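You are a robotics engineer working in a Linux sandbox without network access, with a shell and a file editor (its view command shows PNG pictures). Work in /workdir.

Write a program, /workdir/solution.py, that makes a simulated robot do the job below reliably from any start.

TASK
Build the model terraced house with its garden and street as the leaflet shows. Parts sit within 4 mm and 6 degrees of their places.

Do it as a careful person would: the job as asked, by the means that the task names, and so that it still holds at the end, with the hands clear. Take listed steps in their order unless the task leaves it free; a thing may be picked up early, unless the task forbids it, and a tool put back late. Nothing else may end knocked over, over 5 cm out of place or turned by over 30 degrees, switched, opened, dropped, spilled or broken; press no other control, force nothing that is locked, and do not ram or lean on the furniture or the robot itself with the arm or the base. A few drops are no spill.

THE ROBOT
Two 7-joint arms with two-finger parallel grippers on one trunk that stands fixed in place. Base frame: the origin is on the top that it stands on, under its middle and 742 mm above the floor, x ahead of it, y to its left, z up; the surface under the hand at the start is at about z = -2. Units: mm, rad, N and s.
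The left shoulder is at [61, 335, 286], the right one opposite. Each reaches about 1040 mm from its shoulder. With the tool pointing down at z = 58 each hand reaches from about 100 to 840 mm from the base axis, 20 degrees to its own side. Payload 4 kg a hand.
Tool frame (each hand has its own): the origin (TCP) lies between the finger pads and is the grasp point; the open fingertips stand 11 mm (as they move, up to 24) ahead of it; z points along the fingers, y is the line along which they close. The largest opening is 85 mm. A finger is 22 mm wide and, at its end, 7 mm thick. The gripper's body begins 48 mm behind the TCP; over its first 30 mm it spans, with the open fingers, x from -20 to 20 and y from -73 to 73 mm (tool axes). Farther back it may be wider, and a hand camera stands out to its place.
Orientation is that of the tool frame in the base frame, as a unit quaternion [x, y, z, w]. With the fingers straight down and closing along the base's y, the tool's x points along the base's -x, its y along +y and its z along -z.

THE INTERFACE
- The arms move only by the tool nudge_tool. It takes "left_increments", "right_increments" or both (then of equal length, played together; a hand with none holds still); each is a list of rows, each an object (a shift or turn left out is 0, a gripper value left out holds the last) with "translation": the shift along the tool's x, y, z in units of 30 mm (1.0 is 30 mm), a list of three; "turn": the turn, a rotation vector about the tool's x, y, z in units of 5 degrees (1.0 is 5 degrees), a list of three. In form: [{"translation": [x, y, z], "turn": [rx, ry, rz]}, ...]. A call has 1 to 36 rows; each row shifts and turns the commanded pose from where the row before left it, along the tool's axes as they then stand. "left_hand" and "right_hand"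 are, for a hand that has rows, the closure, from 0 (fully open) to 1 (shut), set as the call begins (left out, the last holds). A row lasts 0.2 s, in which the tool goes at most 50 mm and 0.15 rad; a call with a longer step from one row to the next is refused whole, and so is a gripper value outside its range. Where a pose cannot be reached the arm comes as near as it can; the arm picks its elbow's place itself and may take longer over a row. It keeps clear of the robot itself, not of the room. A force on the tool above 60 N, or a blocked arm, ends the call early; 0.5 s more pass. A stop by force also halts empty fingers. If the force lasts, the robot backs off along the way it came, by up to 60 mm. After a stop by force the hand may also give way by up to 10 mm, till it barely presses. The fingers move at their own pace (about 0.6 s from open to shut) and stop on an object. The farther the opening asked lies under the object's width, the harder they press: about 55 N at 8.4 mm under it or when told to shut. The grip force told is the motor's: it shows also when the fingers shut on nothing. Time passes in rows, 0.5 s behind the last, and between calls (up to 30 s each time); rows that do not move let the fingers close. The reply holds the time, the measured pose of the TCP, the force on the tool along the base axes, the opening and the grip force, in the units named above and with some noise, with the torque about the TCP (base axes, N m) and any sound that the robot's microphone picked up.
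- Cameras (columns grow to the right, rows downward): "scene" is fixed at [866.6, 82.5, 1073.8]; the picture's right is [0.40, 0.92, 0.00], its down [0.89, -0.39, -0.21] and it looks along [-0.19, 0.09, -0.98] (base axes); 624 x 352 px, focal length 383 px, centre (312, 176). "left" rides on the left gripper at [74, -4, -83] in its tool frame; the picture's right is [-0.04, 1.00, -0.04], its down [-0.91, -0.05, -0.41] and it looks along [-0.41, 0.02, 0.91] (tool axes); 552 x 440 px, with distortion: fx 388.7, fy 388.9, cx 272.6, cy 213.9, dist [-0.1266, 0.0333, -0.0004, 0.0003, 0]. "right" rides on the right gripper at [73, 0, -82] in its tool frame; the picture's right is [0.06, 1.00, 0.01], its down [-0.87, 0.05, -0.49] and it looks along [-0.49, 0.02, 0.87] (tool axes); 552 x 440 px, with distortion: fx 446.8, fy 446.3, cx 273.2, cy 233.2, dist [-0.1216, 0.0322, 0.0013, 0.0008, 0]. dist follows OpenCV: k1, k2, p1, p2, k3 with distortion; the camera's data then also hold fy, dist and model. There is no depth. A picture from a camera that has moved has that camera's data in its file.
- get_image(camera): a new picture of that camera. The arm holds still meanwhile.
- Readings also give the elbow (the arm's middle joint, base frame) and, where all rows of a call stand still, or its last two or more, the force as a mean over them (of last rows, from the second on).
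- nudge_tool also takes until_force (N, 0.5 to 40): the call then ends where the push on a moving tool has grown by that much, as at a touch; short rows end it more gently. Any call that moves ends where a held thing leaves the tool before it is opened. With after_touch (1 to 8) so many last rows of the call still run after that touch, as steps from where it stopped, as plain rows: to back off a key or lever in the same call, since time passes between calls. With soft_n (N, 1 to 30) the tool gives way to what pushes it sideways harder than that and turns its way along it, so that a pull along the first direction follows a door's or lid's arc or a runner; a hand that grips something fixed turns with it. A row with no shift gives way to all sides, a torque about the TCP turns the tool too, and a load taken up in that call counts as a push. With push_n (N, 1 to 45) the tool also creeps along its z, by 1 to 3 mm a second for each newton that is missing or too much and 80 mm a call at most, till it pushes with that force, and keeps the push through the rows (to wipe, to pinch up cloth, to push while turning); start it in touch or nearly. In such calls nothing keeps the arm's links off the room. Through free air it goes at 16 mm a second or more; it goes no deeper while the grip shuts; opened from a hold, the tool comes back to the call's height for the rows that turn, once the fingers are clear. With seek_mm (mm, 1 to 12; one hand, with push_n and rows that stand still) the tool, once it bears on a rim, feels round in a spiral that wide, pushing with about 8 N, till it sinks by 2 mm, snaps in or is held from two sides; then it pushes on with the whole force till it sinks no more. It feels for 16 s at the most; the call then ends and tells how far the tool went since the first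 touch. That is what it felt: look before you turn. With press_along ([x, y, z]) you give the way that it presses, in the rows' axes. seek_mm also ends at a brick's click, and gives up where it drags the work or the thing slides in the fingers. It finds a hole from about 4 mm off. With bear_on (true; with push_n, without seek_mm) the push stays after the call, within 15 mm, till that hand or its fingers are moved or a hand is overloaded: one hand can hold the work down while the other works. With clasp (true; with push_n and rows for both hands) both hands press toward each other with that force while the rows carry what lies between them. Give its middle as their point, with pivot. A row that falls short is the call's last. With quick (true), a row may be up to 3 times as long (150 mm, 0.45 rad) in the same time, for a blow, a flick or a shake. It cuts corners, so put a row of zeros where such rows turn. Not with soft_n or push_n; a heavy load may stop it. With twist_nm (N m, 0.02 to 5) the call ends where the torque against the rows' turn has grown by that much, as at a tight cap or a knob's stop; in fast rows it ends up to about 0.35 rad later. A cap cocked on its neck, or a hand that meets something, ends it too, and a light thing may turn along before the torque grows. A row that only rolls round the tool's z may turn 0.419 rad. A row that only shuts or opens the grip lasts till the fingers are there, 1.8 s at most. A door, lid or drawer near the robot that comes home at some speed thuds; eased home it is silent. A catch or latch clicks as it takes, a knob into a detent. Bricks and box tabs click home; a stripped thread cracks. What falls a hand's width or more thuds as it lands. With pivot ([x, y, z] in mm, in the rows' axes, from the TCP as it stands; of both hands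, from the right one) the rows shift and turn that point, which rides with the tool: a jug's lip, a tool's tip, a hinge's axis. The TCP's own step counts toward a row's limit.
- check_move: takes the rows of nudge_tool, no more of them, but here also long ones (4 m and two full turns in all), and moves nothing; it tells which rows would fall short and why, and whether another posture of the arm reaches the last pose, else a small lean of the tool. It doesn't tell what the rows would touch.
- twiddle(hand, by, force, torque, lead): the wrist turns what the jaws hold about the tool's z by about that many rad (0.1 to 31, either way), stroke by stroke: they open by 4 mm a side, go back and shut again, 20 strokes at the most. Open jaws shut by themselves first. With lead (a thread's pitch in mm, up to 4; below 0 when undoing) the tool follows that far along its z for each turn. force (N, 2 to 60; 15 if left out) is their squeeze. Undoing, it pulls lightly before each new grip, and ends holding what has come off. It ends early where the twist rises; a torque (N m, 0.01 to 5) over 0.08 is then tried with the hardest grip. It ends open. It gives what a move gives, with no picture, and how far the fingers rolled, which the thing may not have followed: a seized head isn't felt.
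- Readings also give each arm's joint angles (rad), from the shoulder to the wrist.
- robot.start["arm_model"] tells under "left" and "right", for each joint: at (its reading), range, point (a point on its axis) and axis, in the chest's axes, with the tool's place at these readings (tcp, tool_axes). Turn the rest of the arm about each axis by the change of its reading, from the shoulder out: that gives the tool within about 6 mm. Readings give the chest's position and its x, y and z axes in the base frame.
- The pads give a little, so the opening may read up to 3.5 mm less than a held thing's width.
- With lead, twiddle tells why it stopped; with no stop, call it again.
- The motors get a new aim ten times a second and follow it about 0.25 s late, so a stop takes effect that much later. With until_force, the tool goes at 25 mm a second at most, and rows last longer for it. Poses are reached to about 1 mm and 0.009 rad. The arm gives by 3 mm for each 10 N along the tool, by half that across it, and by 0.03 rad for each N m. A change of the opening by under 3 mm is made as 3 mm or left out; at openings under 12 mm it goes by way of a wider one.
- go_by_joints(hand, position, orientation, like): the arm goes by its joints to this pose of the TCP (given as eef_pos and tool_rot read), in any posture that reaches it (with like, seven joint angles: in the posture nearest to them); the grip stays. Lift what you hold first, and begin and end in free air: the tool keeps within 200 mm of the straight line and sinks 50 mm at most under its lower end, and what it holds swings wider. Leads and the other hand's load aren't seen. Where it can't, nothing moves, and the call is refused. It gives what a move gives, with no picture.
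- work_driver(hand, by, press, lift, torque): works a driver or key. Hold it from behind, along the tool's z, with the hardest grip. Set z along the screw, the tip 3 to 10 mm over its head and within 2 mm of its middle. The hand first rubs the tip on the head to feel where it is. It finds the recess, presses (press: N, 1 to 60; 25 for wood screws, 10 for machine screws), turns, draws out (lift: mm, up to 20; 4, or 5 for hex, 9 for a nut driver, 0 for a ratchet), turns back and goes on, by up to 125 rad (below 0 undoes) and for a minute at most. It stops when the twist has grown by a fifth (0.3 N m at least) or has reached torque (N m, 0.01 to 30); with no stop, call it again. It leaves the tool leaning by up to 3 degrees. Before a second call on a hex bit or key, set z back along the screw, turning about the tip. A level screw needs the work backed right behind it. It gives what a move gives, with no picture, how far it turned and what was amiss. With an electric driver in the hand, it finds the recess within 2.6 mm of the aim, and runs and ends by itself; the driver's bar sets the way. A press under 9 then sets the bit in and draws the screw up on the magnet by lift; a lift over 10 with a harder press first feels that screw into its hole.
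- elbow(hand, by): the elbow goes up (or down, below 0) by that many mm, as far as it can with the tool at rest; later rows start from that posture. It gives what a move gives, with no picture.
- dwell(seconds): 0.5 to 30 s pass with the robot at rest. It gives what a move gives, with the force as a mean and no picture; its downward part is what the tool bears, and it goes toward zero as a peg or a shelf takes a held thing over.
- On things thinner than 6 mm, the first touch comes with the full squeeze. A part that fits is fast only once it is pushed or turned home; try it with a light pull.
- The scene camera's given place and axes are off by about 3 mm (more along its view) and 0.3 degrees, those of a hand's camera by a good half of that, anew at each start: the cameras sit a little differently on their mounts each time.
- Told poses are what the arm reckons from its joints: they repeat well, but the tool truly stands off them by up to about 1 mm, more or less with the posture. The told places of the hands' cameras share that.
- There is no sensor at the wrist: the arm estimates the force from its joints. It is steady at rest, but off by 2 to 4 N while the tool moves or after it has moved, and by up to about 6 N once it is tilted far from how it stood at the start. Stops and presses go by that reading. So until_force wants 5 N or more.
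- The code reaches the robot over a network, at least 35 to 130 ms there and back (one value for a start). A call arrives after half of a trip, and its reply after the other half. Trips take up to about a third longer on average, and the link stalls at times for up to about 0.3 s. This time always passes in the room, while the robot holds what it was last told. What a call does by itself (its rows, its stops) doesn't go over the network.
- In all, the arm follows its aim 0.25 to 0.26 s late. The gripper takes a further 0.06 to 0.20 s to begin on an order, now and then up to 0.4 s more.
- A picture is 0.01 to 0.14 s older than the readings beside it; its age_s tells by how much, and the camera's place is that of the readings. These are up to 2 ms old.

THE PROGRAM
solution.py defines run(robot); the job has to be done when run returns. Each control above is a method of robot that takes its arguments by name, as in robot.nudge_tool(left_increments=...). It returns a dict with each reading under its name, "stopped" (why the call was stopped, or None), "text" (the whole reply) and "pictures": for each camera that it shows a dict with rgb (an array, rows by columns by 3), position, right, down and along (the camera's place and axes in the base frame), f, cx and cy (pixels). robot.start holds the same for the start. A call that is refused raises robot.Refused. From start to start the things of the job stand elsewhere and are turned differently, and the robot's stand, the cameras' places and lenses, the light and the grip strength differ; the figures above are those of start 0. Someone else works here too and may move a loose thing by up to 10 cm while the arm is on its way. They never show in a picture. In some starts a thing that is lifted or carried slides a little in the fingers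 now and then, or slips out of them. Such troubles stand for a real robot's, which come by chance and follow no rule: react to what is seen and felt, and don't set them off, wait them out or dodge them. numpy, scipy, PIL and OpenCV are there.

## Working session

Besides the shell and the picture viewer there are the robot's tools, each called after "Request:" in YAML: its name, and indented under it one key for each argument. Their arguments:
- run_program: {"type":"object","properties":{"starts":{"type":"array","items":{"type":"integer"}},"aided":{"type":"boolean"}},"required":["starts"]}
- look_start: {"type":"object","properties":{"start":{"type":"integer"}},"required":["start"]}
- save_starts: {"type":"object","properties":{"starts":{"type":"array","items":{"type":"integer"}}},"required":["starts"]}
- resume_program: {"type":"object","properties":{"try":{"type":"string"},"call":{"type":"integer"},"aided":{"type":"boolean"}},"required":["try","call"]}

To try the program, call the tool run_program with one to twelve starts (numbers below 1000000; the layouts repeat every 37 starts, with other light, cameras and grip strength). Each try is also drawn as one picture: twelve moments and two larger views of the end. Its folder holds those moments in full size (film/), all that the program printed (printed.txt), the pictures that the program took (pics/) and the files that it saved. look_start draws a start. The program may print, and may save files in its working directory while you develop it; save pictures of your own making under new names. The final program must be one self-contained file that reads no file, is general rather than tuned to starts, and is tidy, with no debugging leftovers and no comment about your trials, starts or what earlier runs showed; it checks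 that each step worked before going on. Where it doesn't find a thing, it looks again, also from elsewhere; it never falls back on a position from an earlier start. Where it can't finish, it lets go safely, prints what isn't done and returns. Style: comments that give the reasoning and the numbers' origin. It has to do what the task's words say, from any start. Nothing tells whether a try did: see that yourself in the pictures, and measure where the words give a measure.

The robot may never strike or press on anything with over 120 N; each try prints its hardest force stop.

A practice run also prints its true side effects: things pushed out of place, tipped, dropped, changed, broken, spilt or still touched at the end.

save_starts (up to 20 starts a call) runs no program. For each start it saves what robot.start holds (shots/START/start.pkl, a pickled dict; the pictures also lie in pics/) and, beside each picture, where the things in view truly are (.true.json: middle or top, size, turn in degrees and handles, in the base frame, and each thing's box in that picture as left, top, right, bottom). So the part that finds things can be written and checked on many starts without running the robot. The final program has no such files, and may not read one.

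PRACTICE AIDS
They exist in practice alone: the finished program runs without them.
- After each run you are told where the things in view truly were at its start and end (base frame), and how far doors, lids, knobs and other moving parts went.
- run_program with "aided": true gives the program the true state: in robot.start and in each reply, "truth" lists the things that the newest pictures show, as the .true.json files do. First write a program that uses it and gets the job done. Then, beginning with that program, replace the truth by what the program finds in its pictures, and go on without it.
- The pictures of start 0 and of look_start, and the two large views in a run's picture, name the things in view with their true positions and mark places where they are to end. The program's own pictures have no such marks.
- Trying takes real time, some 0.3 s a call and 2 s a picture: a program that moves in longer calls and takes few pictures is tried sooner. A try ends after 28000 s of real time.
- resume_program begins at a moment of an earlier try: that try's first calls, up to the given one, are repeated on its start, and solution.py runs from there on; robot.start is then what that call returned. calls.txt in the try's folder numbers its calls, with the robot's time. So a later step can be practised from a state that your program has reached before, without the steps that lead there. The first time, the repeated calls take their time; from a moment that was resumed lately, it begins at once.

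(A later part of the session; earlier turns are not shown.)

```bash
cd /workdir && cat src/01_geom.py src/02_shapes.py
```

```text
"""Builds the model terraced house, with its garden and street, in the leaflet's order."""
import contextlib
import itertools
from collections import Counter
from functools import cached_property, lru_cache
from typing import NamedTuple

import cv2
import numpy as np
from scipy.spatial import ConvexHull, KDTree
from scipy.spatial.transform import Rotation

X, Y, Z = np.eye(3)
DEG = np.pi / 180


# ---------------------------------------------------------------------------------------------
# Poses: 4 x 4 matrices, in mm and rad
# ---------------------------------------------------------------------------------------------

def pose(position=(0, 0, 0), turn=(0, 0, 0)):
    """The pose with this position and this rotation vector."""
    matrix = np.eye(4)
    matrix[:3, :3] = cv2.Rodrigues(np.asarray(turn, float))[0]
    matrix[:3, 3] = position
    return matrix


def poses(positions, turns):
    """Many poses at once."""
    positions, turns = np.broadcast_arrays(positions, turns)
    matrices = np.tile(np.eye(4), (len(turns), 1, 1))
    matrices[:, :3, :3], matrices[:, :3, 3] = Rotation.from_rotvec(np.array(turns, float)).as_matrix(), positions
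    return matrices


def frame(position, x_axis, y_axis, z_axis):
    matrix = np.eye(4)
    matrix[:3] = np.column_stack([x_axis, y_axis, z_axis, position])
    return matrix


def inv(matrix):
    return np.linalg.inv(matrix)


def apply(matrix, points):
    return np.asarray(points) @ matrix[:3, :3].T + matrix[:3, 3]


def rotate(matrix, vectors):
    return np.asarray(vectors) @ matrix[:3, :3].T


def raised(matrix, height):
    return pose((0, 0, height)) @ matrix


def about(matrix, turn):
    """The pose turned where it stands, by a rotation vector in base axes."""
    return pose(matrix[:3, 3], turn) @ pose(-matrix[:3, 3]) @ matrix


def turn_between(start, end):
    """Rotation vector, in base axes, that takes one pose's axes to the other's."""
    return Rotation.from_matrix(end[:3, :3] @ start[:3, :3].T).as_rotvec()


def squared(matrix):
    """The pose with its axes made exactly square and of unit length."""
    return pose(matrix[:3, 3], Rotation.from_matrix(unit(matrix[:3, :3])).as_rotvec())


def near(first, second, mm, degrees):
    return length((first - second)[:3, 3]) < mm and length(turn_between(first, second)) < degrees * DEG


def length(vectors):
    return np.linalg.norm(vectors, axis=-1)


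def unit(vectors):
    return vectors / np.maximum(length(vectors), 1e-9)[..., None]


# ---------------------------------------------------------------------------------------------
# Shapes: every thing is a few convex solids, with printed lines and coloured patches
# ---------------------------------------------------------------------------------------------

# Colours as ranges of log(red / green), log(blue / green) and brightness. They are wide enough for
# the cameras' casts (about 0.1 either way) and for faces in shade (a third as bright as the top).
COLOURS = {
    "wood": ((0.02, 0.30), (-0.50, -0.14), (60, 255)),
    "cream": ((-0.08, 0.12), (-0.22, 0.05), (50, 255)),
    "white": ((-0.12, 0.12), (-0.12, 0.10), (140, 255)),
    "tiles": ((-0.08, 0.15), (-0.12, 0.12), (30, 255)),
    "slate": ((-0.12, 0.08), (-0.01, 0.20), (40, 160)),
    "glass": ((-0.40, 0.08), (-0.08, 0.30), (10, 200)),
    "black": ((-0.06, 0.20), (-0.15, 0.15), (0, 75)),
    "brick": ((0.28, 0.90), (-0.55, 0.05), (25, 170)),
    "bark": ((0.10, 0.60), (-0.40, 0.05), (0, 90)),
    "stock": ((0.06, 0.30), (-0.40, -0.10), (30, 150)),
    "clay": ((0.26, 0.75), (-0.85, -0.12), (45, 220)),
    "red": ((0.70, 2.50), (-0.70, 0.60), (15, 160)),
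    "leaf": ((-1.20, -0.25), (-1.40, -0.30), (20, 150)),
    "lawn": ((-0.35, -0.05), (-0.80, -0.10), (80, 230)),
    "paper": ((-0.12, 0.15), (-0.25, 0.10), (140, 255)),
    "print": ((-0.05, 0.90), (-0.55, 0.10), (20, 220)),
    "felt": ((-0.70, -0.08), (-0.25, 0.02), (20, 130)),
}


def box(xs, ys, zs):
    """Corners of a box; a single number stands for that much to either side of zero."""
    spans = [(-span, span) if np.isscalar(span) else span for span in (xs, ys, zs)]
    return np.array(list(itertools.product(*spans)), float)


def prism(outline, height):
    return np.array([(x, y, z) for x, y in outline for z in (0, height)], float)


def ring(radius, z, x=0.0, y=0.0, sides=20):
    angles = np.arange(sides + 1) * 2 * np.pi / sides
    return np.column_stack([x + radius * np.cos(angles), y + radius * np.sin(angles),
                            np.full(sides + 1, float(z))])


def turned(profile, x=0.0, y=0.0, sides=20):
    """Corners of a solid of revolution, from (radius, height) pairs."""
    return np.vstack([ring(radius, z, x, y, sides)[:-1] for radius, z in profile])


def peg(x, y, foot, top):
    return turned([(2.5, foot), (2.5, top - 2.5), (1.2, top)], x, y)


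class Solid:
    """The convex hull of some corners, as planes (outward normal, offset), edges and triangles."""

    def __init__(self, corners, colour):
        hull = ConvexHull(corners)
        self.colour, self.volume = colour, hull.volume
        self.corners = corners[hull.vertices]
        self.low, self.high = self.corners.min(0), self.corners.max(0)
        self.middle = (self.low + self.high) / 2
        self.radius = length(self.corners - self.middle).max()
        self.planes = np.unique(hull.equations.round(5) + 0.0, axis=0)
        self.triangles, self.normals = corners[hull.simplices], hull.equations[:, :3]
        self.edges = [(*corners[np.delete(hull.simplices[i], k)], self.normals[i], self.normals[j])
                      for i, row in enumerate(hull.neighbors) for k, j in enumerate(row)
                      if i < j and self.normals[i] @ self.normals[j] < 0.9999]

    def outside(self, points):
        """How far points lie outside (at least); negative inside."""
        return (points @ self.planes[:, :3].T + self.planes[:, 3]).max(-1)

    def crossing(self, origins, rays, swell=0.0):
        """Where the lines origin + t * ray enter and leave; they miss where enter > leave."""
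        height = origins @ self.planes[:, :3].T + self.planes[:, 3] - swell
        rate = rays @ self.planes[:, :3].T
        rate = np.where(np.abs(rate) < 1e-9, 1e-9, rate)
        t = -height / rate
        return np.where(rate < 0, t, -np.inf).max(-1), np.where(rate > 0, t, np.inf).min(-1)


class Shape:
    """A thing's model, with sample points on its edges and faces to compare with pictures.

    solids:  (corners, colour); one without a colour takes up room but is not looked for
    lines:   (points, outward normal) of printed lines and the rims of holes
    patches: (corners of a box, colour) for the surface inside that box
    """

    def __init__(self, solids, lines=(), patches=(), scale=1.0, pitch=1.5):
        self.solids = [Solid(corners * scale, colour) for corners, colour in solids]
        self.corners = np.vstack([solid.corners for solid in self.solids])
        self.low, self.high = self.corners.min(0), self.corners.max(0)
        self.middle = (self.low + self.high) / 2
        self.radius = length(self.corners - self.middle).max()
        drawn = [solid for solid in self.solids if solid.colour]
        edges = [edge for solid in drawn for edge in solid.edges]
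        for points, normal in lines:
            points = np.asarray(points, float) * scale
            edges += [(a, b, normal, normal) for a, b in zip(points, points[1:])]
        points, steps, sides = self._along(edges, pitch)
        # Shuffled, so that the first few samples stand for all.
        bare = np.random.default_rng(0).permutation(np.flatnonzero(self.outside(points) > -0.1))
        self.points, self.steps, self.sides = points[bare], steps[bare], sides[bare]
        # Facets that meet at under 29 degrees stand for a smooth surface: only its outline shows.
        bend = (self.sides[:, 0] * self.sides[:, 1]).sum(1)
        self.sharp = (bend < np.cos(29 * DEG)) | (bend > 0.9999)
        self.cage = np.vstack([self.corners, self._along(
            [edge for solid in self.solids for edge in solid.edges], max(pitch, 3))[0]])
        self._paint(drawn, [(corners * scale, colour) for corners, colour in patches])

    @staticmethod
    def _along(edges, pitch):
        """Points along edges, the stretch of edge each stands for, and the two faces' normals."""
        edges = np.array(edges, float)
        counts = np.maximum(1, np.round(length(edges[:, 1] - edges[:, 0]) / pitch)).astype(int)
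        which = np.repeat(np.arange(len(edges)), counts)
        steps = ((edges[:, 1] - edges[:, 0]) / counts[:, None])[which]
        index = np.concatenate([np.arange(count) + 0.5 for count in counts])
        return edges[which, 0] + steps * index[:, None], steps, edges[which, 2:]

    def _paint(self, solids, patches, count=900):
        """Scatters spots over the outer surface and notes each one's normal and colour."""
        triangles = np.vstack([solid.triangles for solid in solids])
        normals = np.vstack([solid.normals for solid in solids])
        number = list(COLOURS).index
        colours = np.array([number(solid.colour) for solid in solids for _ in solid.triangles])
        areas = length(np.cross(triangles[:, 1] - triangles[:, 0], triangles[:, 2] - triangles[:, 0]))
        longest = length(triangles - np.roll(triangles, 1, axis=1)).max(1)
        areas *= np.clip(12 * longest / areas, 1, 3)     # narrow faces tell most about the place
        random = np.random.default_rng(0)
        which = random.choice(len(areas), count, p=areas / areas.sum())
        spots = (triangles[which] * random.dirichlet(np.ones(3), count)[:, :, None]).sum(1)
        normals, colours = normals[which], colours[which]
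        for corners, colour in patches:
            colours[((spots > corners.min(0) - 0.01) & (spots < corners.max(0) + 0.01)).all(1)] = number(colour)
        bare = self.outside(spots + 0.5 * normals) > 0.2
        self.spots, self.spot_normals, self.spot_colours = spots[bare], normals[bare], colours[bare]

    def outside(self, points):
        return np.min([solid.outside(points) for solid in self.solids], axis=0)

    def clearance(self, points, enough):
        """How near the nearest point comes; distances over `enough` are not worked out."""
        points = points[((points > self.low - enough) & (points < self.high + enough)).all(1)]
        for solid in self.solids if len(points) else ():
            margin = max(enough, 0)
            near = points[((points > solid.low - margin) & (points < solid.high + margin)).all(1)]
            if len(near):
                enough = min(enough, solid.outside(near).min())
        return enough

    def blocks(self, eye, points, swell, spare):
        """Which sight lines from eye to points enter the shape over `spare` mm before they end. Their first
        30 mm do not count: that is the camera's own housing."""
        reach, rays = length(points - eye), unit(points - eye)
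        blocked = np.zeros(len(points), bool)
        for solid in self.solids:
            along = np.clip(rays @ (solid.middle - eye), 0, reach)
            near = np.flatnonzero(~blocked & (length(eye + rays * along[:, None] - solid.middle)
                                              < solid.radius + 3))
            if len(near):
                enter, leave = solid.crossing(eye, rays[near], swell)
                blocked[near] = (30 < enter) & (enter < leave) & (enter < reach[near] - spare)
        return blocked


class Thing:
    """A shape at a pose in the base frame."""

    def __init__(self, name, shape, where):
        self.name, self.shape, self.pose = name, shape, where
        self.merit = 0.0                                 # how well it matched the pictures

    @property
    def middle(self):
        return apply(self.pose, self.shape.middle)

    @property
    def corners(self):
        return apply(self.pose, self.shape.corners)

    def at(self, where):
        return Thing(self.name, self.shape, where)

    def overlaps(self, other):
        """Whether a good share of this thing's core lies in the other, or right against it."""
        core = apply(inv(other.pose) @ self.pose, 0.6 * self.shape.spots[:60] + 0.4 * self.shape.middle)
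        return (length(self.middle - other.middle) < self.shape.radius + other.shape.radius
                and (other.shape.outside(core) < 3).mean() > 0.15)

    def gap(self, others, enough):
        """The narrowest gap to other things, `enough` at the most; negative where they overlap."""
        middle, corners, inward = self.middle, self.corners, inv(self.pose)
        for other in others:
            if length(other.middle - middle) < self.shape.radius + other.shape.radius + enough:
                enough = other.shape.clearance(apply(inv(other.pose), corners), enough)
                enough = self.shape.clearance(apply(inward @ other.pose, other.shape.cage), enough)
        return enough


# --- The hand, in its tool frame (from the robot's description and its outline in pictures) ---

WIDEST = 85.2
PAD_LENGTH, PAD_HALF_WIDTH = 37.5, 11.0
CAMERA = (77.0, 0.0, -83.0)                             # give or take 7 mm


def fingertip(width):
    """How far the tips stand ahead of the TCP: they swing on 57.5 mm links, from 11 to 24 mm."""
    return np.sqrt(57.5 ** 2 - (width / 2 - 5.7) ** 2) - 33


@lru_cache(maxsize=None)
def hand_shape(width):
    tip, gap = fingertip(width), width / 2
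    linkage = [(14, gap + 1, tip - 39), (14, gap + 14, tip - 38), (14, gap + 29, tip - 45),
               (19.5, gap + 1, tip - 50), (19.5, gap + 14, tip - 50), (14, gap + 33, tip - 52),
               (14, 63 + 0.1 * width, -62 - 0.28 * width), (14, 58 + 0.1 * width, -72 - 0.28 * width),
               (19.5, 7, -85)]
    finger = [(box(PAD_HALF_WIDTH, (gap, gap + 7), (tip - PAD_LENGTH, tip)), "black"),
              (box(8, (gap + 7, gap + 13.5), (tip - 39, tip - 6)), None),
              (np.array([(side * x, y, z) for x, y, z in linkage for side in (-1, 1)]), None)]
    camera = [(x, y, z) for x, z in ((60, -88), (80, -77), (98, -107), (76, -120), (36, -126), (36, -112))
              for y in (-22, 22)]
    body = [np.vstack([box(19, 22, (-47, -47)), box(24, 42, (-82, -100))]),
            turned([(30, -90), (38, -104), (38, -150), (46, -155), (50, -350)], sides=10),
            np.array(camera, float), box((-56, -28), 22, (-126, -78)), box((0, 82), 46, (-195, -145))]
    return Shape([(corners * (1, side, 1), colour) for corners, colour in finger for side in (-1, 1)]
                 + [(corners, None) for corners in body])


def pads_shape(width):
    """The two pads as they look, which is a little smaller than they are to the touch."""
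    pad = box(10.5, (width / 2, width / 2 + 7.1), (-36.6, -0.9)) + fingertip(width) * Z
    rest = [box(8, (width / 2 + 7.1, width / 2 + 13.5), (-50, -7)), box(7, (width / 2 + 1, width / 2 + 13.5), (-50, -36.6))]
    return Shape([(corners * (1, side, 1), colour) for side in (-1, 1) for corners, colour in
                  [(pad, "tiles")] + [(block + fingertip(width) * Z, None) for block in rest]], pitch=0.7)


# --- The kit, as measured in close pictures, for a plot 240 mm wide; it comes in several sizes. ---
# A part's origin is the middle of its underside. The plot's is the middle of its top, with x to
# the right and y to the back as seen from the street.

HOUSE_Y, HALF_FRONT, HALF_SIDE = 40.0, 70.0, 50.0       # the walls' middle lines
POST_TOP, WALL_HEIGHT = 131.0, 65.0
BAY, PATH = (27.0, -25.5), (-34.0, -36.0)
RAILINGS = ((-84.0, -64.0), (20.0, -64.0))
TREE, PILLAR_BOX, LAMP = (102.0, -45.0), (-85.0, -95.0), (62.0, -94.0)
CHIMNEY_X, CHIMNEY_Z, CHIMNEY_PEG = -68.0, 53.0, 88.0   # on the roof
PLUG = 7.0                                              # under the roof; it goes between the walls
SHORT_PEG, LONG_PEG = 12.0, 56.0
MAT_HEIGHT = 7.5


def holes(places, height):
    return [(ring(3, z, x, y), normal) for x, y in places for z, normal in ((height, Z), (0, -Z))]


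def rectangle(xs, ys, z):
    return [(xs[i], ys[j], z) for i, j in ((0, 0), (1, 0), (1, 1), (0, 1), (0, 0))]


def plot_model():
    # A post is four bars that leave two grooves, 5.6 mm wide for walls of 4 mm.
    bars = [box((-8.8, 8.8), (2.8, 8.8), (0, POST_TOP)), box((2.8, 8.8), (-8.8, 2.8), (0, POST_TOP)),
            box(2.8, 2.8, (0, POST_TOP)), box((-8.8, -2.8), (-8.8, -2.8), (0, POST_TOP))]
    posts = [((bar + (HALF_FRONT, HALF_SIDE, 0)) * (i, j, 1) + (0, HOUSE_Y, 0), "cream")
             for bar in bars for i in (-1, 1) for j in (-1, 1)]
    short = [(PATH[0], PATH[1] + side) for side in (-12, 12)] + [TREE, PILLAR_BOX, LAMP]
    short += [(x + side, y) for x, y in RAILINGS for side in (-27, 27)]
    pegs = [(peg(x, y, 0, SHORT_PEG), "wood") for x, y in short]
    pegs += [(peg(BAY[0] + side, BAY[1], 0, LONG_PEG), "wood") for side in (-11, 11)]
    return dict(solids=[(box(120, 110, (-11.5, 0)), "lawn")] + posts + pegs,
                lines=[(rectangle((-70, 70), (-10, 90), 0), Z), ([(-120, -66, 0), (120, -66, 0)], Z)],
                patches=[(box(120, 110, (-11.5, -0.1)), "wood"), (box(120, (-110, -66), 0), "white"),
                         (box(70, (-10, 90), 0), "wood")], pitch=2.0)


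def wall_model(width, face, back=None, panes=()):
    half = width / 2
    patches = [(box(half, (-2, -2), (0, WALL_HEIGHT)), face), (box(half, (2, 2), (0, WALL_HEIGHT)), back or face)]
    patches += [(box(xs, (-2, -2 if back else 2), zs), "glass") for xs, zs in panes]
    return dict(solids=[(box(half, 2, (0, WALL_HEIGHT)), "wood")], patches=patches, pitch=2.0)


def roof_model():
    gable = [(x, y, z) for x in (-84, 84) for y, z in ((-67, PLUG), (67, PLUG), (-67, 11), (67, 11), (0, 51.2))]
    return dict(solids=[(np.array(gable, float), "slate"), (box((-45, 80.5), 3, (47, 62.5)), "clay"),
                        (box((CHIMNEY_X - 12, CHIMNEY_X + 12), 21, (36, CHIMNEY_Z)), "tiles"),
                        (box(66, 40, (0, PLUG)), None), (box(60, 46, (0, PLUG)), None)]
                + [(peg(CHIMNEY_X, side, CHIMNEY_Z, CHIMNEY_PEG), "wood") for side in (-11, 11)],
                patches=[(box((side, side), 67, (0, 52)), "brick") for side in (-84, 84)]
                + [(box(84, 67, (0, 11)), "brick")], pitch=2.0)


def mat_model(fittings):
    """The mat that the kit is laid out on; its fittings are eight pairs of bars and three pegs."""
    bars = [(box((x - 30, x + 30), (y + side * 2.8, y + side * 8.8), (0, 17)), "wood")
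            for x in (-372, -224) for y in (126, 54, -18, -90) for side in (-1, 1)]
    pegs = [(peg(394, y, 0, SHORT_PEG), "wood") for y in (125, 65, 5)]
    return dict(solids=[(box(440.5, 163, (-MAT_HEIGHT, 0)), "wood")] + (bars + pegs if fittings else []),
                lines=[(rectangle((-436, 436), (-158.5, 158.5), 0), Z)],
                patches=[(box(436, 158.5, 0), "felt")], pitch=4.0)


def leaflet_model():
    """An A3 board on a stand, leaning back at 60 degrees; the origin is its lower edge's middle."""
    board = apply(pose(turn=60 * DEG * X), box(210, (0, 297), (-2, 0)))
    return dict(solids=[(board, "paper"), (np.vstack([board + 4 * Y, box(210, (150, 200), 0)]), None)], pitch=6.0)


def bay_outline(half, front_half, front):
    return [(side * x, y) for x, y in ((half, 12), (half, 0), (front_half, front)) for side in (-1, 1)]


MODELS = {
    "leaflet": leaflet_model(),
    "bare mat": mat_model(False),
    "mat": mat_model(True),
    "plot": plot_model(),
    "roof": roof_model(),
    "long wall": wall_model(132.8, "print"),
    "door wall": wall_model(132.8, "cream", "wood", [((-45, -23), (8, 58)), ((6, 48), (4, 50))]),
    "yard wall": wall_model(132.8, "stock", panes=[((-17, 17), (12, 56))]),
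    "window wall": wall_model(132.8, "brick", panes=[((-43, -17), (10, 55)), ((17, 43), (10, 55))]),
    "plain wall": wall_model(92.8, "brick"),
    "bay window": dict(solids=[(prism(bay_outline(24, 15, -12), 46), "cream")],
                       lines=holes([(-11, 0), (11, 0)], 46),
                       patches=[(box(xs, (-12, -2), (15, 38)), "glass") for xs in ((-22, -17), 10, (17, 22))]),
    "bay roof": dict(solids=[(prism(bay_outline(26, 17, -14), 11), "slate")],
                     lines=holes([(-11, 0), (11, 0)], 11)),
    "path": dict(solids=[(box(13, 21, (0, 10)), "cream")], lines=holes([(0, -12), (0, 12)], 10),
                 patches=[(box(13, 21, (10, 10)), "tiles")]),
    "stack": dict(solids=[(box(11, 20, (0, 24)), "brick")], lines=holes([(0, -11), (0, 11)], 24)),
    "railing": dict(solids=[(box(34, 6, (0, 12.7)), "brick"), (box(22.5, 1.2, (12.7, 29)), "black"),
                            (box(22.5, 1.2, (29, 32)), None)], lines=holes([(-27, 0), (27, 0)], 12.7)),
    # The pieces of a turned part reach into one another where no seam shows.
    "pot": dict(solids=[(turned([(7.6, 0), (7.6, 2), (5.8, 6)]), "clay"), (turned([(6.8, 2), (5.9, 17)]), "clay"),
                        (turned([(7.2, 16), (7.2, 19)]), "clay")], lines=holes([(0, 0)], 19)),
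    "pillar box": dict(solids=[(turned([(9, 0), (9, 33.5)]), "red"),
                               (turned([(10.2, 32.5), (10.2, 34.3), (4.3, 38.4), (1, 39.3)]), "red")]),
    "tree": dict(solids=[(turned([(7.2, 0), (7.2, 13)]), "bark"), (turned([(5.6, 12), (5, 23)]), "bark"),
                         (turned([(4, 20), (9, 24), (12.6, 29), (14.7, 40), (12.7, 54), (7.8, 65), (1.5, 70)]), "leaf")]),
    "lamp": dict(solids=[(turned([(7.3, 0), (7.3, 13), (2.3, 21)]), "black"), (turned([(2.9, 19), (2.4, 61)]), "black"),
                         (turned([(4.8, 60), (7.5, 73.5)]), "wood"), (turned([(8.3, 73), (0.7, 81)]), "black")]),
}


ROUND = ("pot", "pillar box", "tree", "lamp")
ONE_WAY = ("plot", "mat", "leaflet", "roof", "door wall", "bay window", "bay roof")


def period(name):
    """The turn about its own z after which a thing is the same again."""
    return 0.0 if name in ROUND else 2 * np.pi if name in ONE_WAY else np.pi


@lru_cache(maxsize=None)
def model(name, scale):
    return Shape(scale=scale, **MODELS[name])
```

```bash
cd /workdir && cat src/03_vision.py src/04_search.py
```

```text
# ---------------------------------------------------------------------------------------------
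# Pictures, and fitting shapes to the edges in them
# ---------------------------------------------------------------------------------------------

SHARP, SOFT, BROAD = 1.0, 2.2, 4.5      # px by which edges are blurred to find them from afar
CLOSING_IN = (BROAD, SOFT, SOFT, SHARP, SHARP)


def likeness_table():
    """How like each of COLOURS (rows) every colour of 6 bits a channel (columns) is."""
    logs = np.log(np.array(list(itertools.product(range(2, 256, 4), repeat=3))) + 10)
    traits = np.column_stack([logs[:, 0] - logs[:, 1], logs[:, 2] - logs[:, 1], logs.mean(1)])
    rows = []
    for red, blue, bright in COLOURS.values():
        low, high = np.array([red, blue, np.log(np.add(bright, 10))]).T
        rows.append(np.exp(-0.5 * length((traits - np.clip(traits, low, high)) / (0.06, 0.06, 0.2)) ** 2))
    return np.array(rows, np.float32)


LIKENESS = likeness_table()


class View:
    """One picture, freed of its distortion, with the camera's pose and the hands as they stood."""

    def __init__(self, picture):
        rgb = np.asarray(picture["rgb"], np.uint8)
        self.pose = self.told = squared(frame(picture["position"], picture["right"], picture["down"], picture["along"]))
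        self.arm, self.hands = None, []
        border = 20 if "dist" in picture else 0          # room for the corners, which move outward
        self.f, self.centre = picture["f"], np.array([picture["cx"], picture["cy"]]) - 0.5 + border
        self.size = np.array(rgb.shape[1::-1]) + 2 * border
        lens = np.array([[self.f, 0, picture["cx"] - 0.5],
                         [0, picture.get("fy", self.f), picture["cy"] - 0.5], [0, 0, 1]])
        ideal = np.array([[self.f, 0, self.centre[0]], [0, self.f, self.centre[1]], [0, 0, 1]])
        u, v = cv2.initUndistortRectifyMap(lens, np.asarray(picture.get("dist", np.zeros(5)), float), None,
                                           ideal, tuple(self.size), cv2.CV_32FC1)
        self.rgb = cv2.remap(rgb, u, v, cv2.INTER_CUBIC, borderMode=cv2.BORDER_REPLICATE)
        self.filled = (u > 2) & (v > 2) & (u < rgb.shape[1] - 3) & (v < rgb.shape[0] - 3)
        self.filled[[0, -1]] = self.filled[:, [0, -1]] = False
        self.unexplained = np.ones(self.filled.shape, np.float32)

    @cached_property
    def tones(self):
        """Each pixel's colour, as a column of the LIKENESS table."""
        return (cv2.GaussianBlur(self.rgb, (0, 0), 0.8) // 4 @ np.array([4096, 64, 1], np.int32)).ravel()

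    @cached_property
    def clear(self):
        """Which pixels show the room rather than a hand."""
        pixels = np.stack(np.meshgrid(*[np.arange(2, side, 4) for side in self.size]), -1)
        far = apply(self.pose, 2000 * np.dstack([(pixels - self.centre) / self.f, np.ones(pixels.shape[:2])]))
        hidden = np.zeros(pixels.shape[:2], bool)
        for hand in self.hands:
            inward = inv(hand.pose)
            hidden |= hand.shape.blocks(apply(inward, self.eye), apply(inward, far.reshape(-1, 3)),
                                        2.0, 0.0).reshape(hidden.shape)
        return (self.filled & (cv2.resize(hidden.astype(np.uint8), tuple(self.size)) == 0)).ravel()

    @cached_property
    def edges(self):
        """For each width of blur, the edges near a pixel: strength times exp(2i * their angle)."""
        image = cv2.GaussianBlur(16 * np.sqrt(self.rgb.astype(np.float32) + 10), (0, 0), 0.8)
        slope = (cv2.Sobel(image, -1, 0, 1) - 1j * cv2.Sobel(image, -1, 1, 0)) / 8
        slope = np.sqrt((slope * slope).sum(2))
        crest = cv2.Canny((-100 * slope.imag).astype(np.int16), (100 * slope.real).astype(np.int16),
                          100, 100, L2gradient=True) > 0
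        # The grain and the felt's speckle make slopes of up to about 4 levels a pixel.
        field = crest * self.unexplained * slope * slope / (np.abs(slope) ** 2 + 4 ** 2)
        spread = {}
        for blur in (SHARP, SOFT, BROAD):
            both = cv2.GaussianBlur(np.dstack([field.real, field.imag]), (0, 0), blur) * 2.5 * blur
            spread[blur] = (both / np.maximum(length(both), 1)[..., None]).view(np.complex64).ravel()
        return spread

    @property
    def eye(self):
        return self.pose[:3, 3]

    def project(self, points):
        """Pixels and depths of points."""
        local = (points - self.eye) @ self.pose[:3, :3]
        depth = local[..., 2]
        return local[..., :2] / np.maximum(depth, 1)[..., None] * self.f + self.centre, depth

    def covers(self, points):
        pixels, depth = self.project(points)
        u, v = np.clip(pixels.round().astype(int), 0, self.size - 1).T
        return (depth > 20) & (pixels > 1).all(-1) & (pixels < self.size - 2).all(-1) & self.filled[v, u]

    def shows(self, thing, points, others):
        """Which of these points of a thing (base frame) are in the picture and not hidden."""
        shown = self.covers(points)
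        shown[shown] = in_sight(self.eye, points[shown], thing, [*others, *self.hands])
        return shown

    def outline(self, thing, others):
        """A thing's visible edge samples: base-frame points and the stretch each stands for. With None
        for the others, all that the thing does not hide itself."""
        shape = thing.shape
        sight = apply(inv(thing.pose), self.eye) - shape.points
        first, second = ((shape.sides * sight[:, None]).sum(2) > 0).T
        drawn = np.where(shape.sharp, first | second, first ^ second)
        points, steps = apply(thing.pose, shape.points[drawn]), rotate(thing.pose, shape.steps[drawn])
        shown = in_sight(self.eye, points, thing, []) if others is None else self.shows(thing, points, others)
        return points[shown], steps[shown]

    def explain(self, thing, others):
        """Wipes out the edges that a thing accounts for, so that no search takes them for something else."""
        if self.covers(apply(thing.pose, thing.shape.points)).any():
            seen = thing.at(thing.pose)
            fit([seen], [self], [Play([seen], pose(seen.middle), (2, 2, 0), 0)], others, (5, 3))
            points, steps = self.outline(seen, others)
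            ends = self.project(np.stack([points - steps / 2, points + steps / 2], 1))[0]
            cv2.polylines(self.unexplained, list(ends.round().astype(np.int32)), False, 0, 4)
            self.__dict__.pop("edges", None)

    def edge_lines(self, points, steps):
        """Edge samples in the picture: pixels, unit normals and lengths."""
        pixels = self.project(points)[0]
        along = self.project(points + steps)[0] - pixels
        return pixels, unit(along[:, ::-1] * (1, -1)), length(along)

    def nearest_edges(self, pixels, normals, reach):
        """Along each normal, the offset (px) and contrast of the likeliest edge within reach."""
        offsets = np.arange(-reach - 1.5, reach + 1.6, 0.5)
        image, profile = self.rgb.astype(np.float32), 0
        for aside in (-2, -1, 0, 1, 2):                  # averaging along the edge quiets the grain
            at = (pixels + aside * normals[:, ::-1] * (1, -1))[:, None] + offsets[:, None] * normals[:, None]
            profile = profile + cv2.remap(image, at.astype(np.float32), None, cv2.INTER_CUBIC,
                                          borderMode=cv2.BORDER_REPLICATE) / 5
        slope = length(profile[:, 3:] - profile[:, :-3]) / 1.5
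        before, here, after = slope[:, :-2], slope[:, 1:-1], slope[:, 2:]
        offsets = (offsets[3:] + offsets[:-3])[1:-1] / 2
        merit = np.sqrt(here) * ((here >= before) & (here > after)) * np.exp(-0.5 * (offsets / reach) ** 2)
        pick = np.arange(len(pixels)), merit.argmax(1)
        before, here, after = before[pick], here[pick], after[pick]
        between = 0.25 * (before - after) / np.minimum(before - 2 * here + after, -1e-6)
        return offsets[pick[1]] + np.clip(between, -0.25, 0.25), here * (merit[pick] > 0)


def in_sight(eye, points, thing, others):
    """Which points of a thing can be seen from the eye, past the thing itself and the others."""
    seen = np.ones(len(points), bool)
    reach, rays = length(points - eye), unit(points - eye)
    for other in [thing] + [other for other in others if other is not thing]:
        along = np.clip(rays @ (other.middle - eye), 0, reach)
        near = seen & (length(eye + rays * along[:, None] - other.middle) < other.shape.radius + 3)
        if near.any():
            into = inv(other.pose)
            swell, spare = (-0.25, 0.0) if other is thing else (0.0, 1.5) if other.name == "hand" else (1.0, 6.0)
            seen[near] = ~other.shape.blocks(apply(into, eye), apply(into, points[near]), swell, spare)
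    return seen


class Play:
    """A doubt shared by the poses of some things or views: they may shift, turn and grow together.

    The spreads (mm, degrees; one number or three) are along and about the axes of `axes`, a pose in
    the base frame or, with `own`, in each member's own frame.
    """

    def __init__(self, members, axes, shift, turn, growth=0.0, own=False):
        self.members, self.axes, self.own = members, axes.copy(), own
        self.spread = np.r_[np.ones(3) * shift, np.ones(3) * turn * DEG, growth]
        self.taken, self.change = np.zeros(7), np.eye(4)    # so far: in spreads, and as a matrix

    def rates(self, member, points, gradients):
        """How edges at these points would move in the picture if they moved with a member."""
        if member not in self.members:
            return np.zeros((len(points), 7))
        axes = member.pose @ self.axes if self.own else self.axes
        arms, gradients = apply(inv(axes), points), gradients @ axes[:3, :3]
        return np.column_stack([gradients, np.cross(arms, gradients), (arms * gradients).sum(1)]) * self.spread

    def take(self, step):
        self.taken += step
        step = step * self.spread
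        change = self.axes @ pose(step[:3], step[3:6]) @ np.diag([*[1 + step[6]] * 3, 1]) @ inv(self.axes)
        self.change = change @ self.change
        for member in self.members:
            member.pose = member.pose @ change if self.own else change @ member.pose


def fit(things, views, plays, others=(), reaches=(5, 4, 3, 2, 2, 1.5, 1.5), focus=None):
    """Moves things and views, within their plays, till the things' edges lie on the pictures'.

    Robust least squares, with the search for edges narrowed round by round. Edges far from
    `focus` count less, so that what is measured there does not hang on distant features.
    """
    for reach in reaches:
        rows, misses, weights = [], [], []
        for view, thing in itertools.product(views, things):
            points, steps = view.outline(thing, [*things, *others])
            if len(points) < 4:
                continue
            pixels, normals, lengths = view.edge_lines(points, steps)
            miss, contrast = view.nearest_edges(pixels, normals, reach)
            slant = -((pixels - view.centre) * normals).sum(1) / view.f
            gradients = rotate(view.pose, np.column_stack([normals, slant])) * view.f
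            gradients /= view.project(points)[1][:, None]
            rows.append(np.hstack([play.rates(thing, points, gradients) - play.rates(view, points, gradients)
                                   for play in plays]))
            misses.append(miss)
            # One reading for each 4 px of edge, good to half a pixel where the contrast is fair.
            weight = np.minimum(lengths / 4, 1) * contrast ** 2 / (contrast ** 2 + 15 ** 2) / 0.5 ** 2
            if focus is not None:
                weight /= 1 + (length(points[:, None] - focus).min(1) / 45) ** 2
            weights.append(weight)
        if not rows:
            return
        rows, misses, weights = np.vstack(rows), np.concatenate(misses), np.concatenate(weights)
        taken, step = np.concatenate([play.taken for play in plays]), np.zeros(rows.shape[1])
        for _ in range(4):
            trust = weights / (1 + ((misses - rows @ step) / (0.4 * reach)) ** 2) ** 2
            step = np.linalg.solve(rows.T @ (rows * trust[:, None]) + np.eye(len(step)),
                                   rows.T @ (trust * misses) - taken)
        for play, part in zip(plays, step.reshape(-1, 7)):
            play.take(part)



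# ---------------------------------------------------------------------------------------------
# Searching: many poses of a shape are compared with the pictures at once
# ---------------------------------------------------------------------------------------------

def tally(shape, trials, view, blur, edges, spots, stress=np.float32(1)):
    """For each trial pose: the sums of edge agreement, edge weight, colour likeness and colour weight
    over those of the given edge samples and spots that face the camera and fall in the picture."""
    local = (inv(view.pose)[:3].astype(np.float32) @ trials.astype(np.float32)).transpose(1, 0, 2)
    eyes = np.column_stack([-np.einsum("inj,in->nj", local[..., :3], local[..., 3]),
                            (local[..., 0] ** 2).sum(0)])
    local = np.ascontiguousarray(local)

    def columns(vectors, last):
        return np.vstack([vectors.T, np.ones(len(vectors)) * last]).astype(np.float32)

    def facing(points, normals):
        return eyes @ columns(normals, -(points * normals).sum(1))

    def project(points):
        x, y, depth = local @ columns(points, 1)
        near = 1 / np.maximum(depth, 1)
        x, y = x * near, y * near
        u, v = (np.clip(side * np.float32(view.f) + np.float32(middle + 0.5), 0, int(size) - 1).astype(np.int32)
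                for side, middle, size in zip((x, y), view.centre, view.size))
        return x, y, near, v * int(view.size[0]) + u

    x, y, near, pixel = project(shape.points[edges])
    first, second = (facing(shape.points[edges], shape.sides[edges, k]) > 0 for k in (0, 1))
    dx, dy, dz = local @ columns(shape.steps[edges], 0)
    dx, dy = dx - x * dz, dy - y * dz
    square, field = dx * dx + dy * dy + 1e-9, view.edges[blur][pixel]
    weight = np.sqrt(square) * near * (view.clear[pixel] & ((first ^ second) | first & shape.sharp[edges]))
    weight *= np.maximum(view.unexplained.ravel()[pixel], 0.25)    # where another edge lies, little can be told
    # An edge between two faces in view may well be faint, so the outline counts double.
    weight *= stress + stress * (first ^ second)
    agreement = (field.real * (dx * dx - dy * dy) + field.imag * 2 * dx * dy) / square
    _, _, near, pixel = project(shape.spots[spots])
    area = np.maximum(facing(shape.spots[spots], shape.spot_normals[spots]), 0) * near * near * view.clear[pixel]
    likeness = LIKENESS[shape.spot_colours[spots], view.tones[pixel]]
    return np.array([(agreement * weight).sum(1), weight.sum(1), (likeness * area).sum(1), area.sum(1)])


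def merit(shape, sums, edge_count, spot_count):
    """Edge agreement times colour likeness, from 0 to 1; less for a pose that is barely in view."""
    unseen = 0.04 / 300                                  # as if 4% more samples, 300 mm off, disagreed
    edges = sums[0] / (sums[1] + unseen * edge_count * length(shape.steps[:50]).mean())
    return np.maximum(edges, 0.01) * sums[2] / (sums[3] + unseen * spot_count / 2)


class Match:
    """Judges poses near a thing's present one, by those of its samples that nothing hides there."""

    def __init__(self, thing, views, others, count=150):
        self.shape, self.samples = thing.shape, []
        edges = np.arange(min(len(self.shape.points), 12 * count))
        spots = np.arange(min(len(self.shape.spots), 2 * count))
        self.counts = len(edges), len(spots)
        for view in views:
            eye = apply(inv(thing.pose), view.eye)
            # Faces seen nearly edge-on may turn either way within the search.
            slant = (self.shape.sides[edges] * unit(eye - self.shape.points[edges])[:, None]).sum(2)
            drawn = edges[(slant.max(1) > 0) & (self.shape.sharp[edges] | (slant.min(1) < 0.1))]
            turned_to = spots[(self.shape.spot_normals[spots] * (eye - self.shape.spots[spots])).sum(1) > 0]
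            shown = view.shows(thing, apply(thing.pose, np.vstack([self.shape.points[drawn],
                                                                   self.shape.spots[turned_to]])), others)
            if shown.any():
                drawn, turned_to = drawn[shown[:len(drawn)]], turned_to[shown[len(drawn):]]
                self.samples.append((view, drawn, turned_to, self.stress(thing, view, drawn)))

    @staticmethod
    def stress(thing, view, edges):
        """Any long line matches most of a slender outline, so its few crosswise edges count more."""
        _, normals, lengths = view.edge_lines(apply(thing.pose, thing.shape.points[edges]),
                                              rotate(thing.pose, thing.shape.steps[edges]))
        amounts, ways = np.linalg.eigh(normals.T @ (normals * lengths[:, None]))
        stress = 1 + (normals @ ways[:, 0]) ** 2 * np.clip(0.6 * amounts[1] / (amounts[0] + 1e-6) - 1, 0, 8)
        return (stress * lengths.sum() / (stress @ lengths + 1e-6)).astype(np.float32)

    def __call__(self, trials, blur=SHARP):
        sums = sum((tally(self.shape, trials, view, blur, *samples) for view, *samples in self.samples),
                   np.zeros((4, len(trials))))
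        return merit(self.shape, sums, *self.counts)


def likelihood(thing, views, others, blur=SOFT):
    return Match(thing, views, others)(thing.pose[None], blur)[0]


def search(thing, views, others, play, blurs=(SOFT, SOFT, SHARP, SHARP), count=120):
    """Moves a thing to the best of many random poses within three times the play's spreads, closing in round
    by round. Returns that pose's merit."""
    match, random = Match(thing, views, others), np.random.default_rng(0)
    best, spread = np.zeros((1, 7)), 1.0 * (play.spread > 0)
    for blur in blurs:
        taken = best[random.integers(len(best), size=count)] + random.normal(size=(count, 7)) * spread
        taken = np.vstack([best, taken.clip(-3, 3)])
        steps = taken * play.spread
        changes = poses(steps[:, :3], steps[:, 3:6])
        changes[:, :3, :3] *= 1 + steps[:, 6, None, None]
        trials = play.axes @ changes @ (inv(play.axes) @ thing.pose)
        merits = match(trials, blur)
        order = np.argsort(-merits)
        best, spread = taken[order[:5]], spread * 0.55
    thing.pose, play.taken = trials[order[0]], best[0]
    return merits[order[0]]


def sweep(shape, views, places, attitudes, blur=SOFT, wanted=12, middle_shows=True):
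    """The likeliest poses, three at most for one spot, out of every attitude at every place.

    Places whose middle has none of the shape's colours drop out first. The rest are judged by a
    few samples, the best eighth of them by more, and so on.
    """
    colours = np.unique(shape.spot_colours)
    middles = places + (attitudes[:, :3] @ np.r_[shape.middle, 1]).mean(0)
    pixels = [np.clip(view.project(middles)[0].round().astype(int), 0, view.size - 1) @ (1, view.size[0])
              for view in views]
    covered = np.array([view.clear[pixel] for view, pixel in zip(views, pixels)])
    alike = np.array([LIKENESS[colours[:, None], view.tones[pixel]].max(0) for view, pixel in zip(views, pixels)])
    likely = np.flatnonzero(covered.any(0) & ((alike * covered).sum(0) >= 0.3 * middle_shows * covered.sum(0)))
    place, attitude = np.repeat(likely, len(attitudes)), np.tile(np.arange(len(attitudes)), len(likely))

    def trials(which):
        matrices = attitudes[attitude[which]]
        matrices[:, :3, 3] += places[place[which]]
        return matrices

    # Few samples go further when they are such as can be seen from above.
    up = shape.sides @ attitudes[0, 2, :3]
    edges = np.flatnonzero((up.max(1) > -0.1) & (shape.sharp | (up.min(1) < 0.4)))
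    spots = np.flatnonzero(shape.spot_normals @ attitudes[0, 2, :3] > -0.1)
    smooth = 1 / (0.12 + shape.sharp[edges].mean())      # of a smooth surface's edges few are outline
    for count in (16, 48, 150):
        if count < 150 and len(place) < 150000 / count:
            continue
        some_edges, some_spots = edges[:int(count * smooth)], spots[:count // 2 + 6]
        sums = np.zeros((4, len(place)))
        for view, cover in zip(views, covered):
            seen = np.flatnonzero(cover[place])
            for which in np.array_split(seen, 1 + len(seen) * len(some_edges) // 40000):
                sums[:, which] += tally(shape, trials(which), view, blur, some_edges, some_spots)
        order = np.argsort(-merit(shape, sums, len(some_edges), len(some_spots)))[:max(len(place) // 8, 1500)]
        place, attitude = place[order], attitude[order]
    found, rest = [], trials(slice(None))
    rivals = np.zeros(len(rest))
    while len(rest) and len(found) < wanted:
        found.append(rest[0])
        offsets = apply(inv(rest[0]), rest[:, :3] @ np.r_[shape.middle, 1]) - shape.middle
        apart = length(offsets) + shape.radius * np.abs(rest - rest[0])[:, :3, :3].max((1, 2))
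        rivals += (np.abs(offsets) < shape.high - shape.middle + 6).all(1)
        keep = (apart > 8 + shape.radius / 6) & (rivals < 3)
        rest, rivals = rest[keep], rivals[keep]
    return found


def spun(shape, attitude, span, step):
    """An attitude, set on z = 0 with its middle over the origin, at headings `step` mm apart at its rim."""
    corners = rotate(attitude, shape.corners - shape.middle)
    standing = pose(-corners[:, 2].min() * Z) @ attitude @ pose(-shape.middle)
    count = max(1, round(span * length(corners[:, :2]).max() / step))
    return poses(np.zeros(3), np.outer(np.arange(count) * span / count, Z)) @ standing


def toppled(shape, down):
    """The attitude in which a shape comes to rest once it has fallen toward one of its own directions."""
    planes = Solid(shape.corners, None).planes
    weight = np.average([solid.middle for solid in shape.solids], 0, [solid.volume for solid in shape.solids])
    for _ in range(4):
        down = planes[np.argmin(-(planes @ np.r_[weight, 1]) / np.maximum(planes[:, :3] @ down, 1e-6)), :3]
    return pose(turn=Rotation.align_vectors(-Z, down)[0].as_rotvec())


def lattice(half_x, half_y, step):
    return np.array(list(itertools.product(np.arange(-half_x, half_x, step), np.arange(-half_y, half_y, step), [0.0])))
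```

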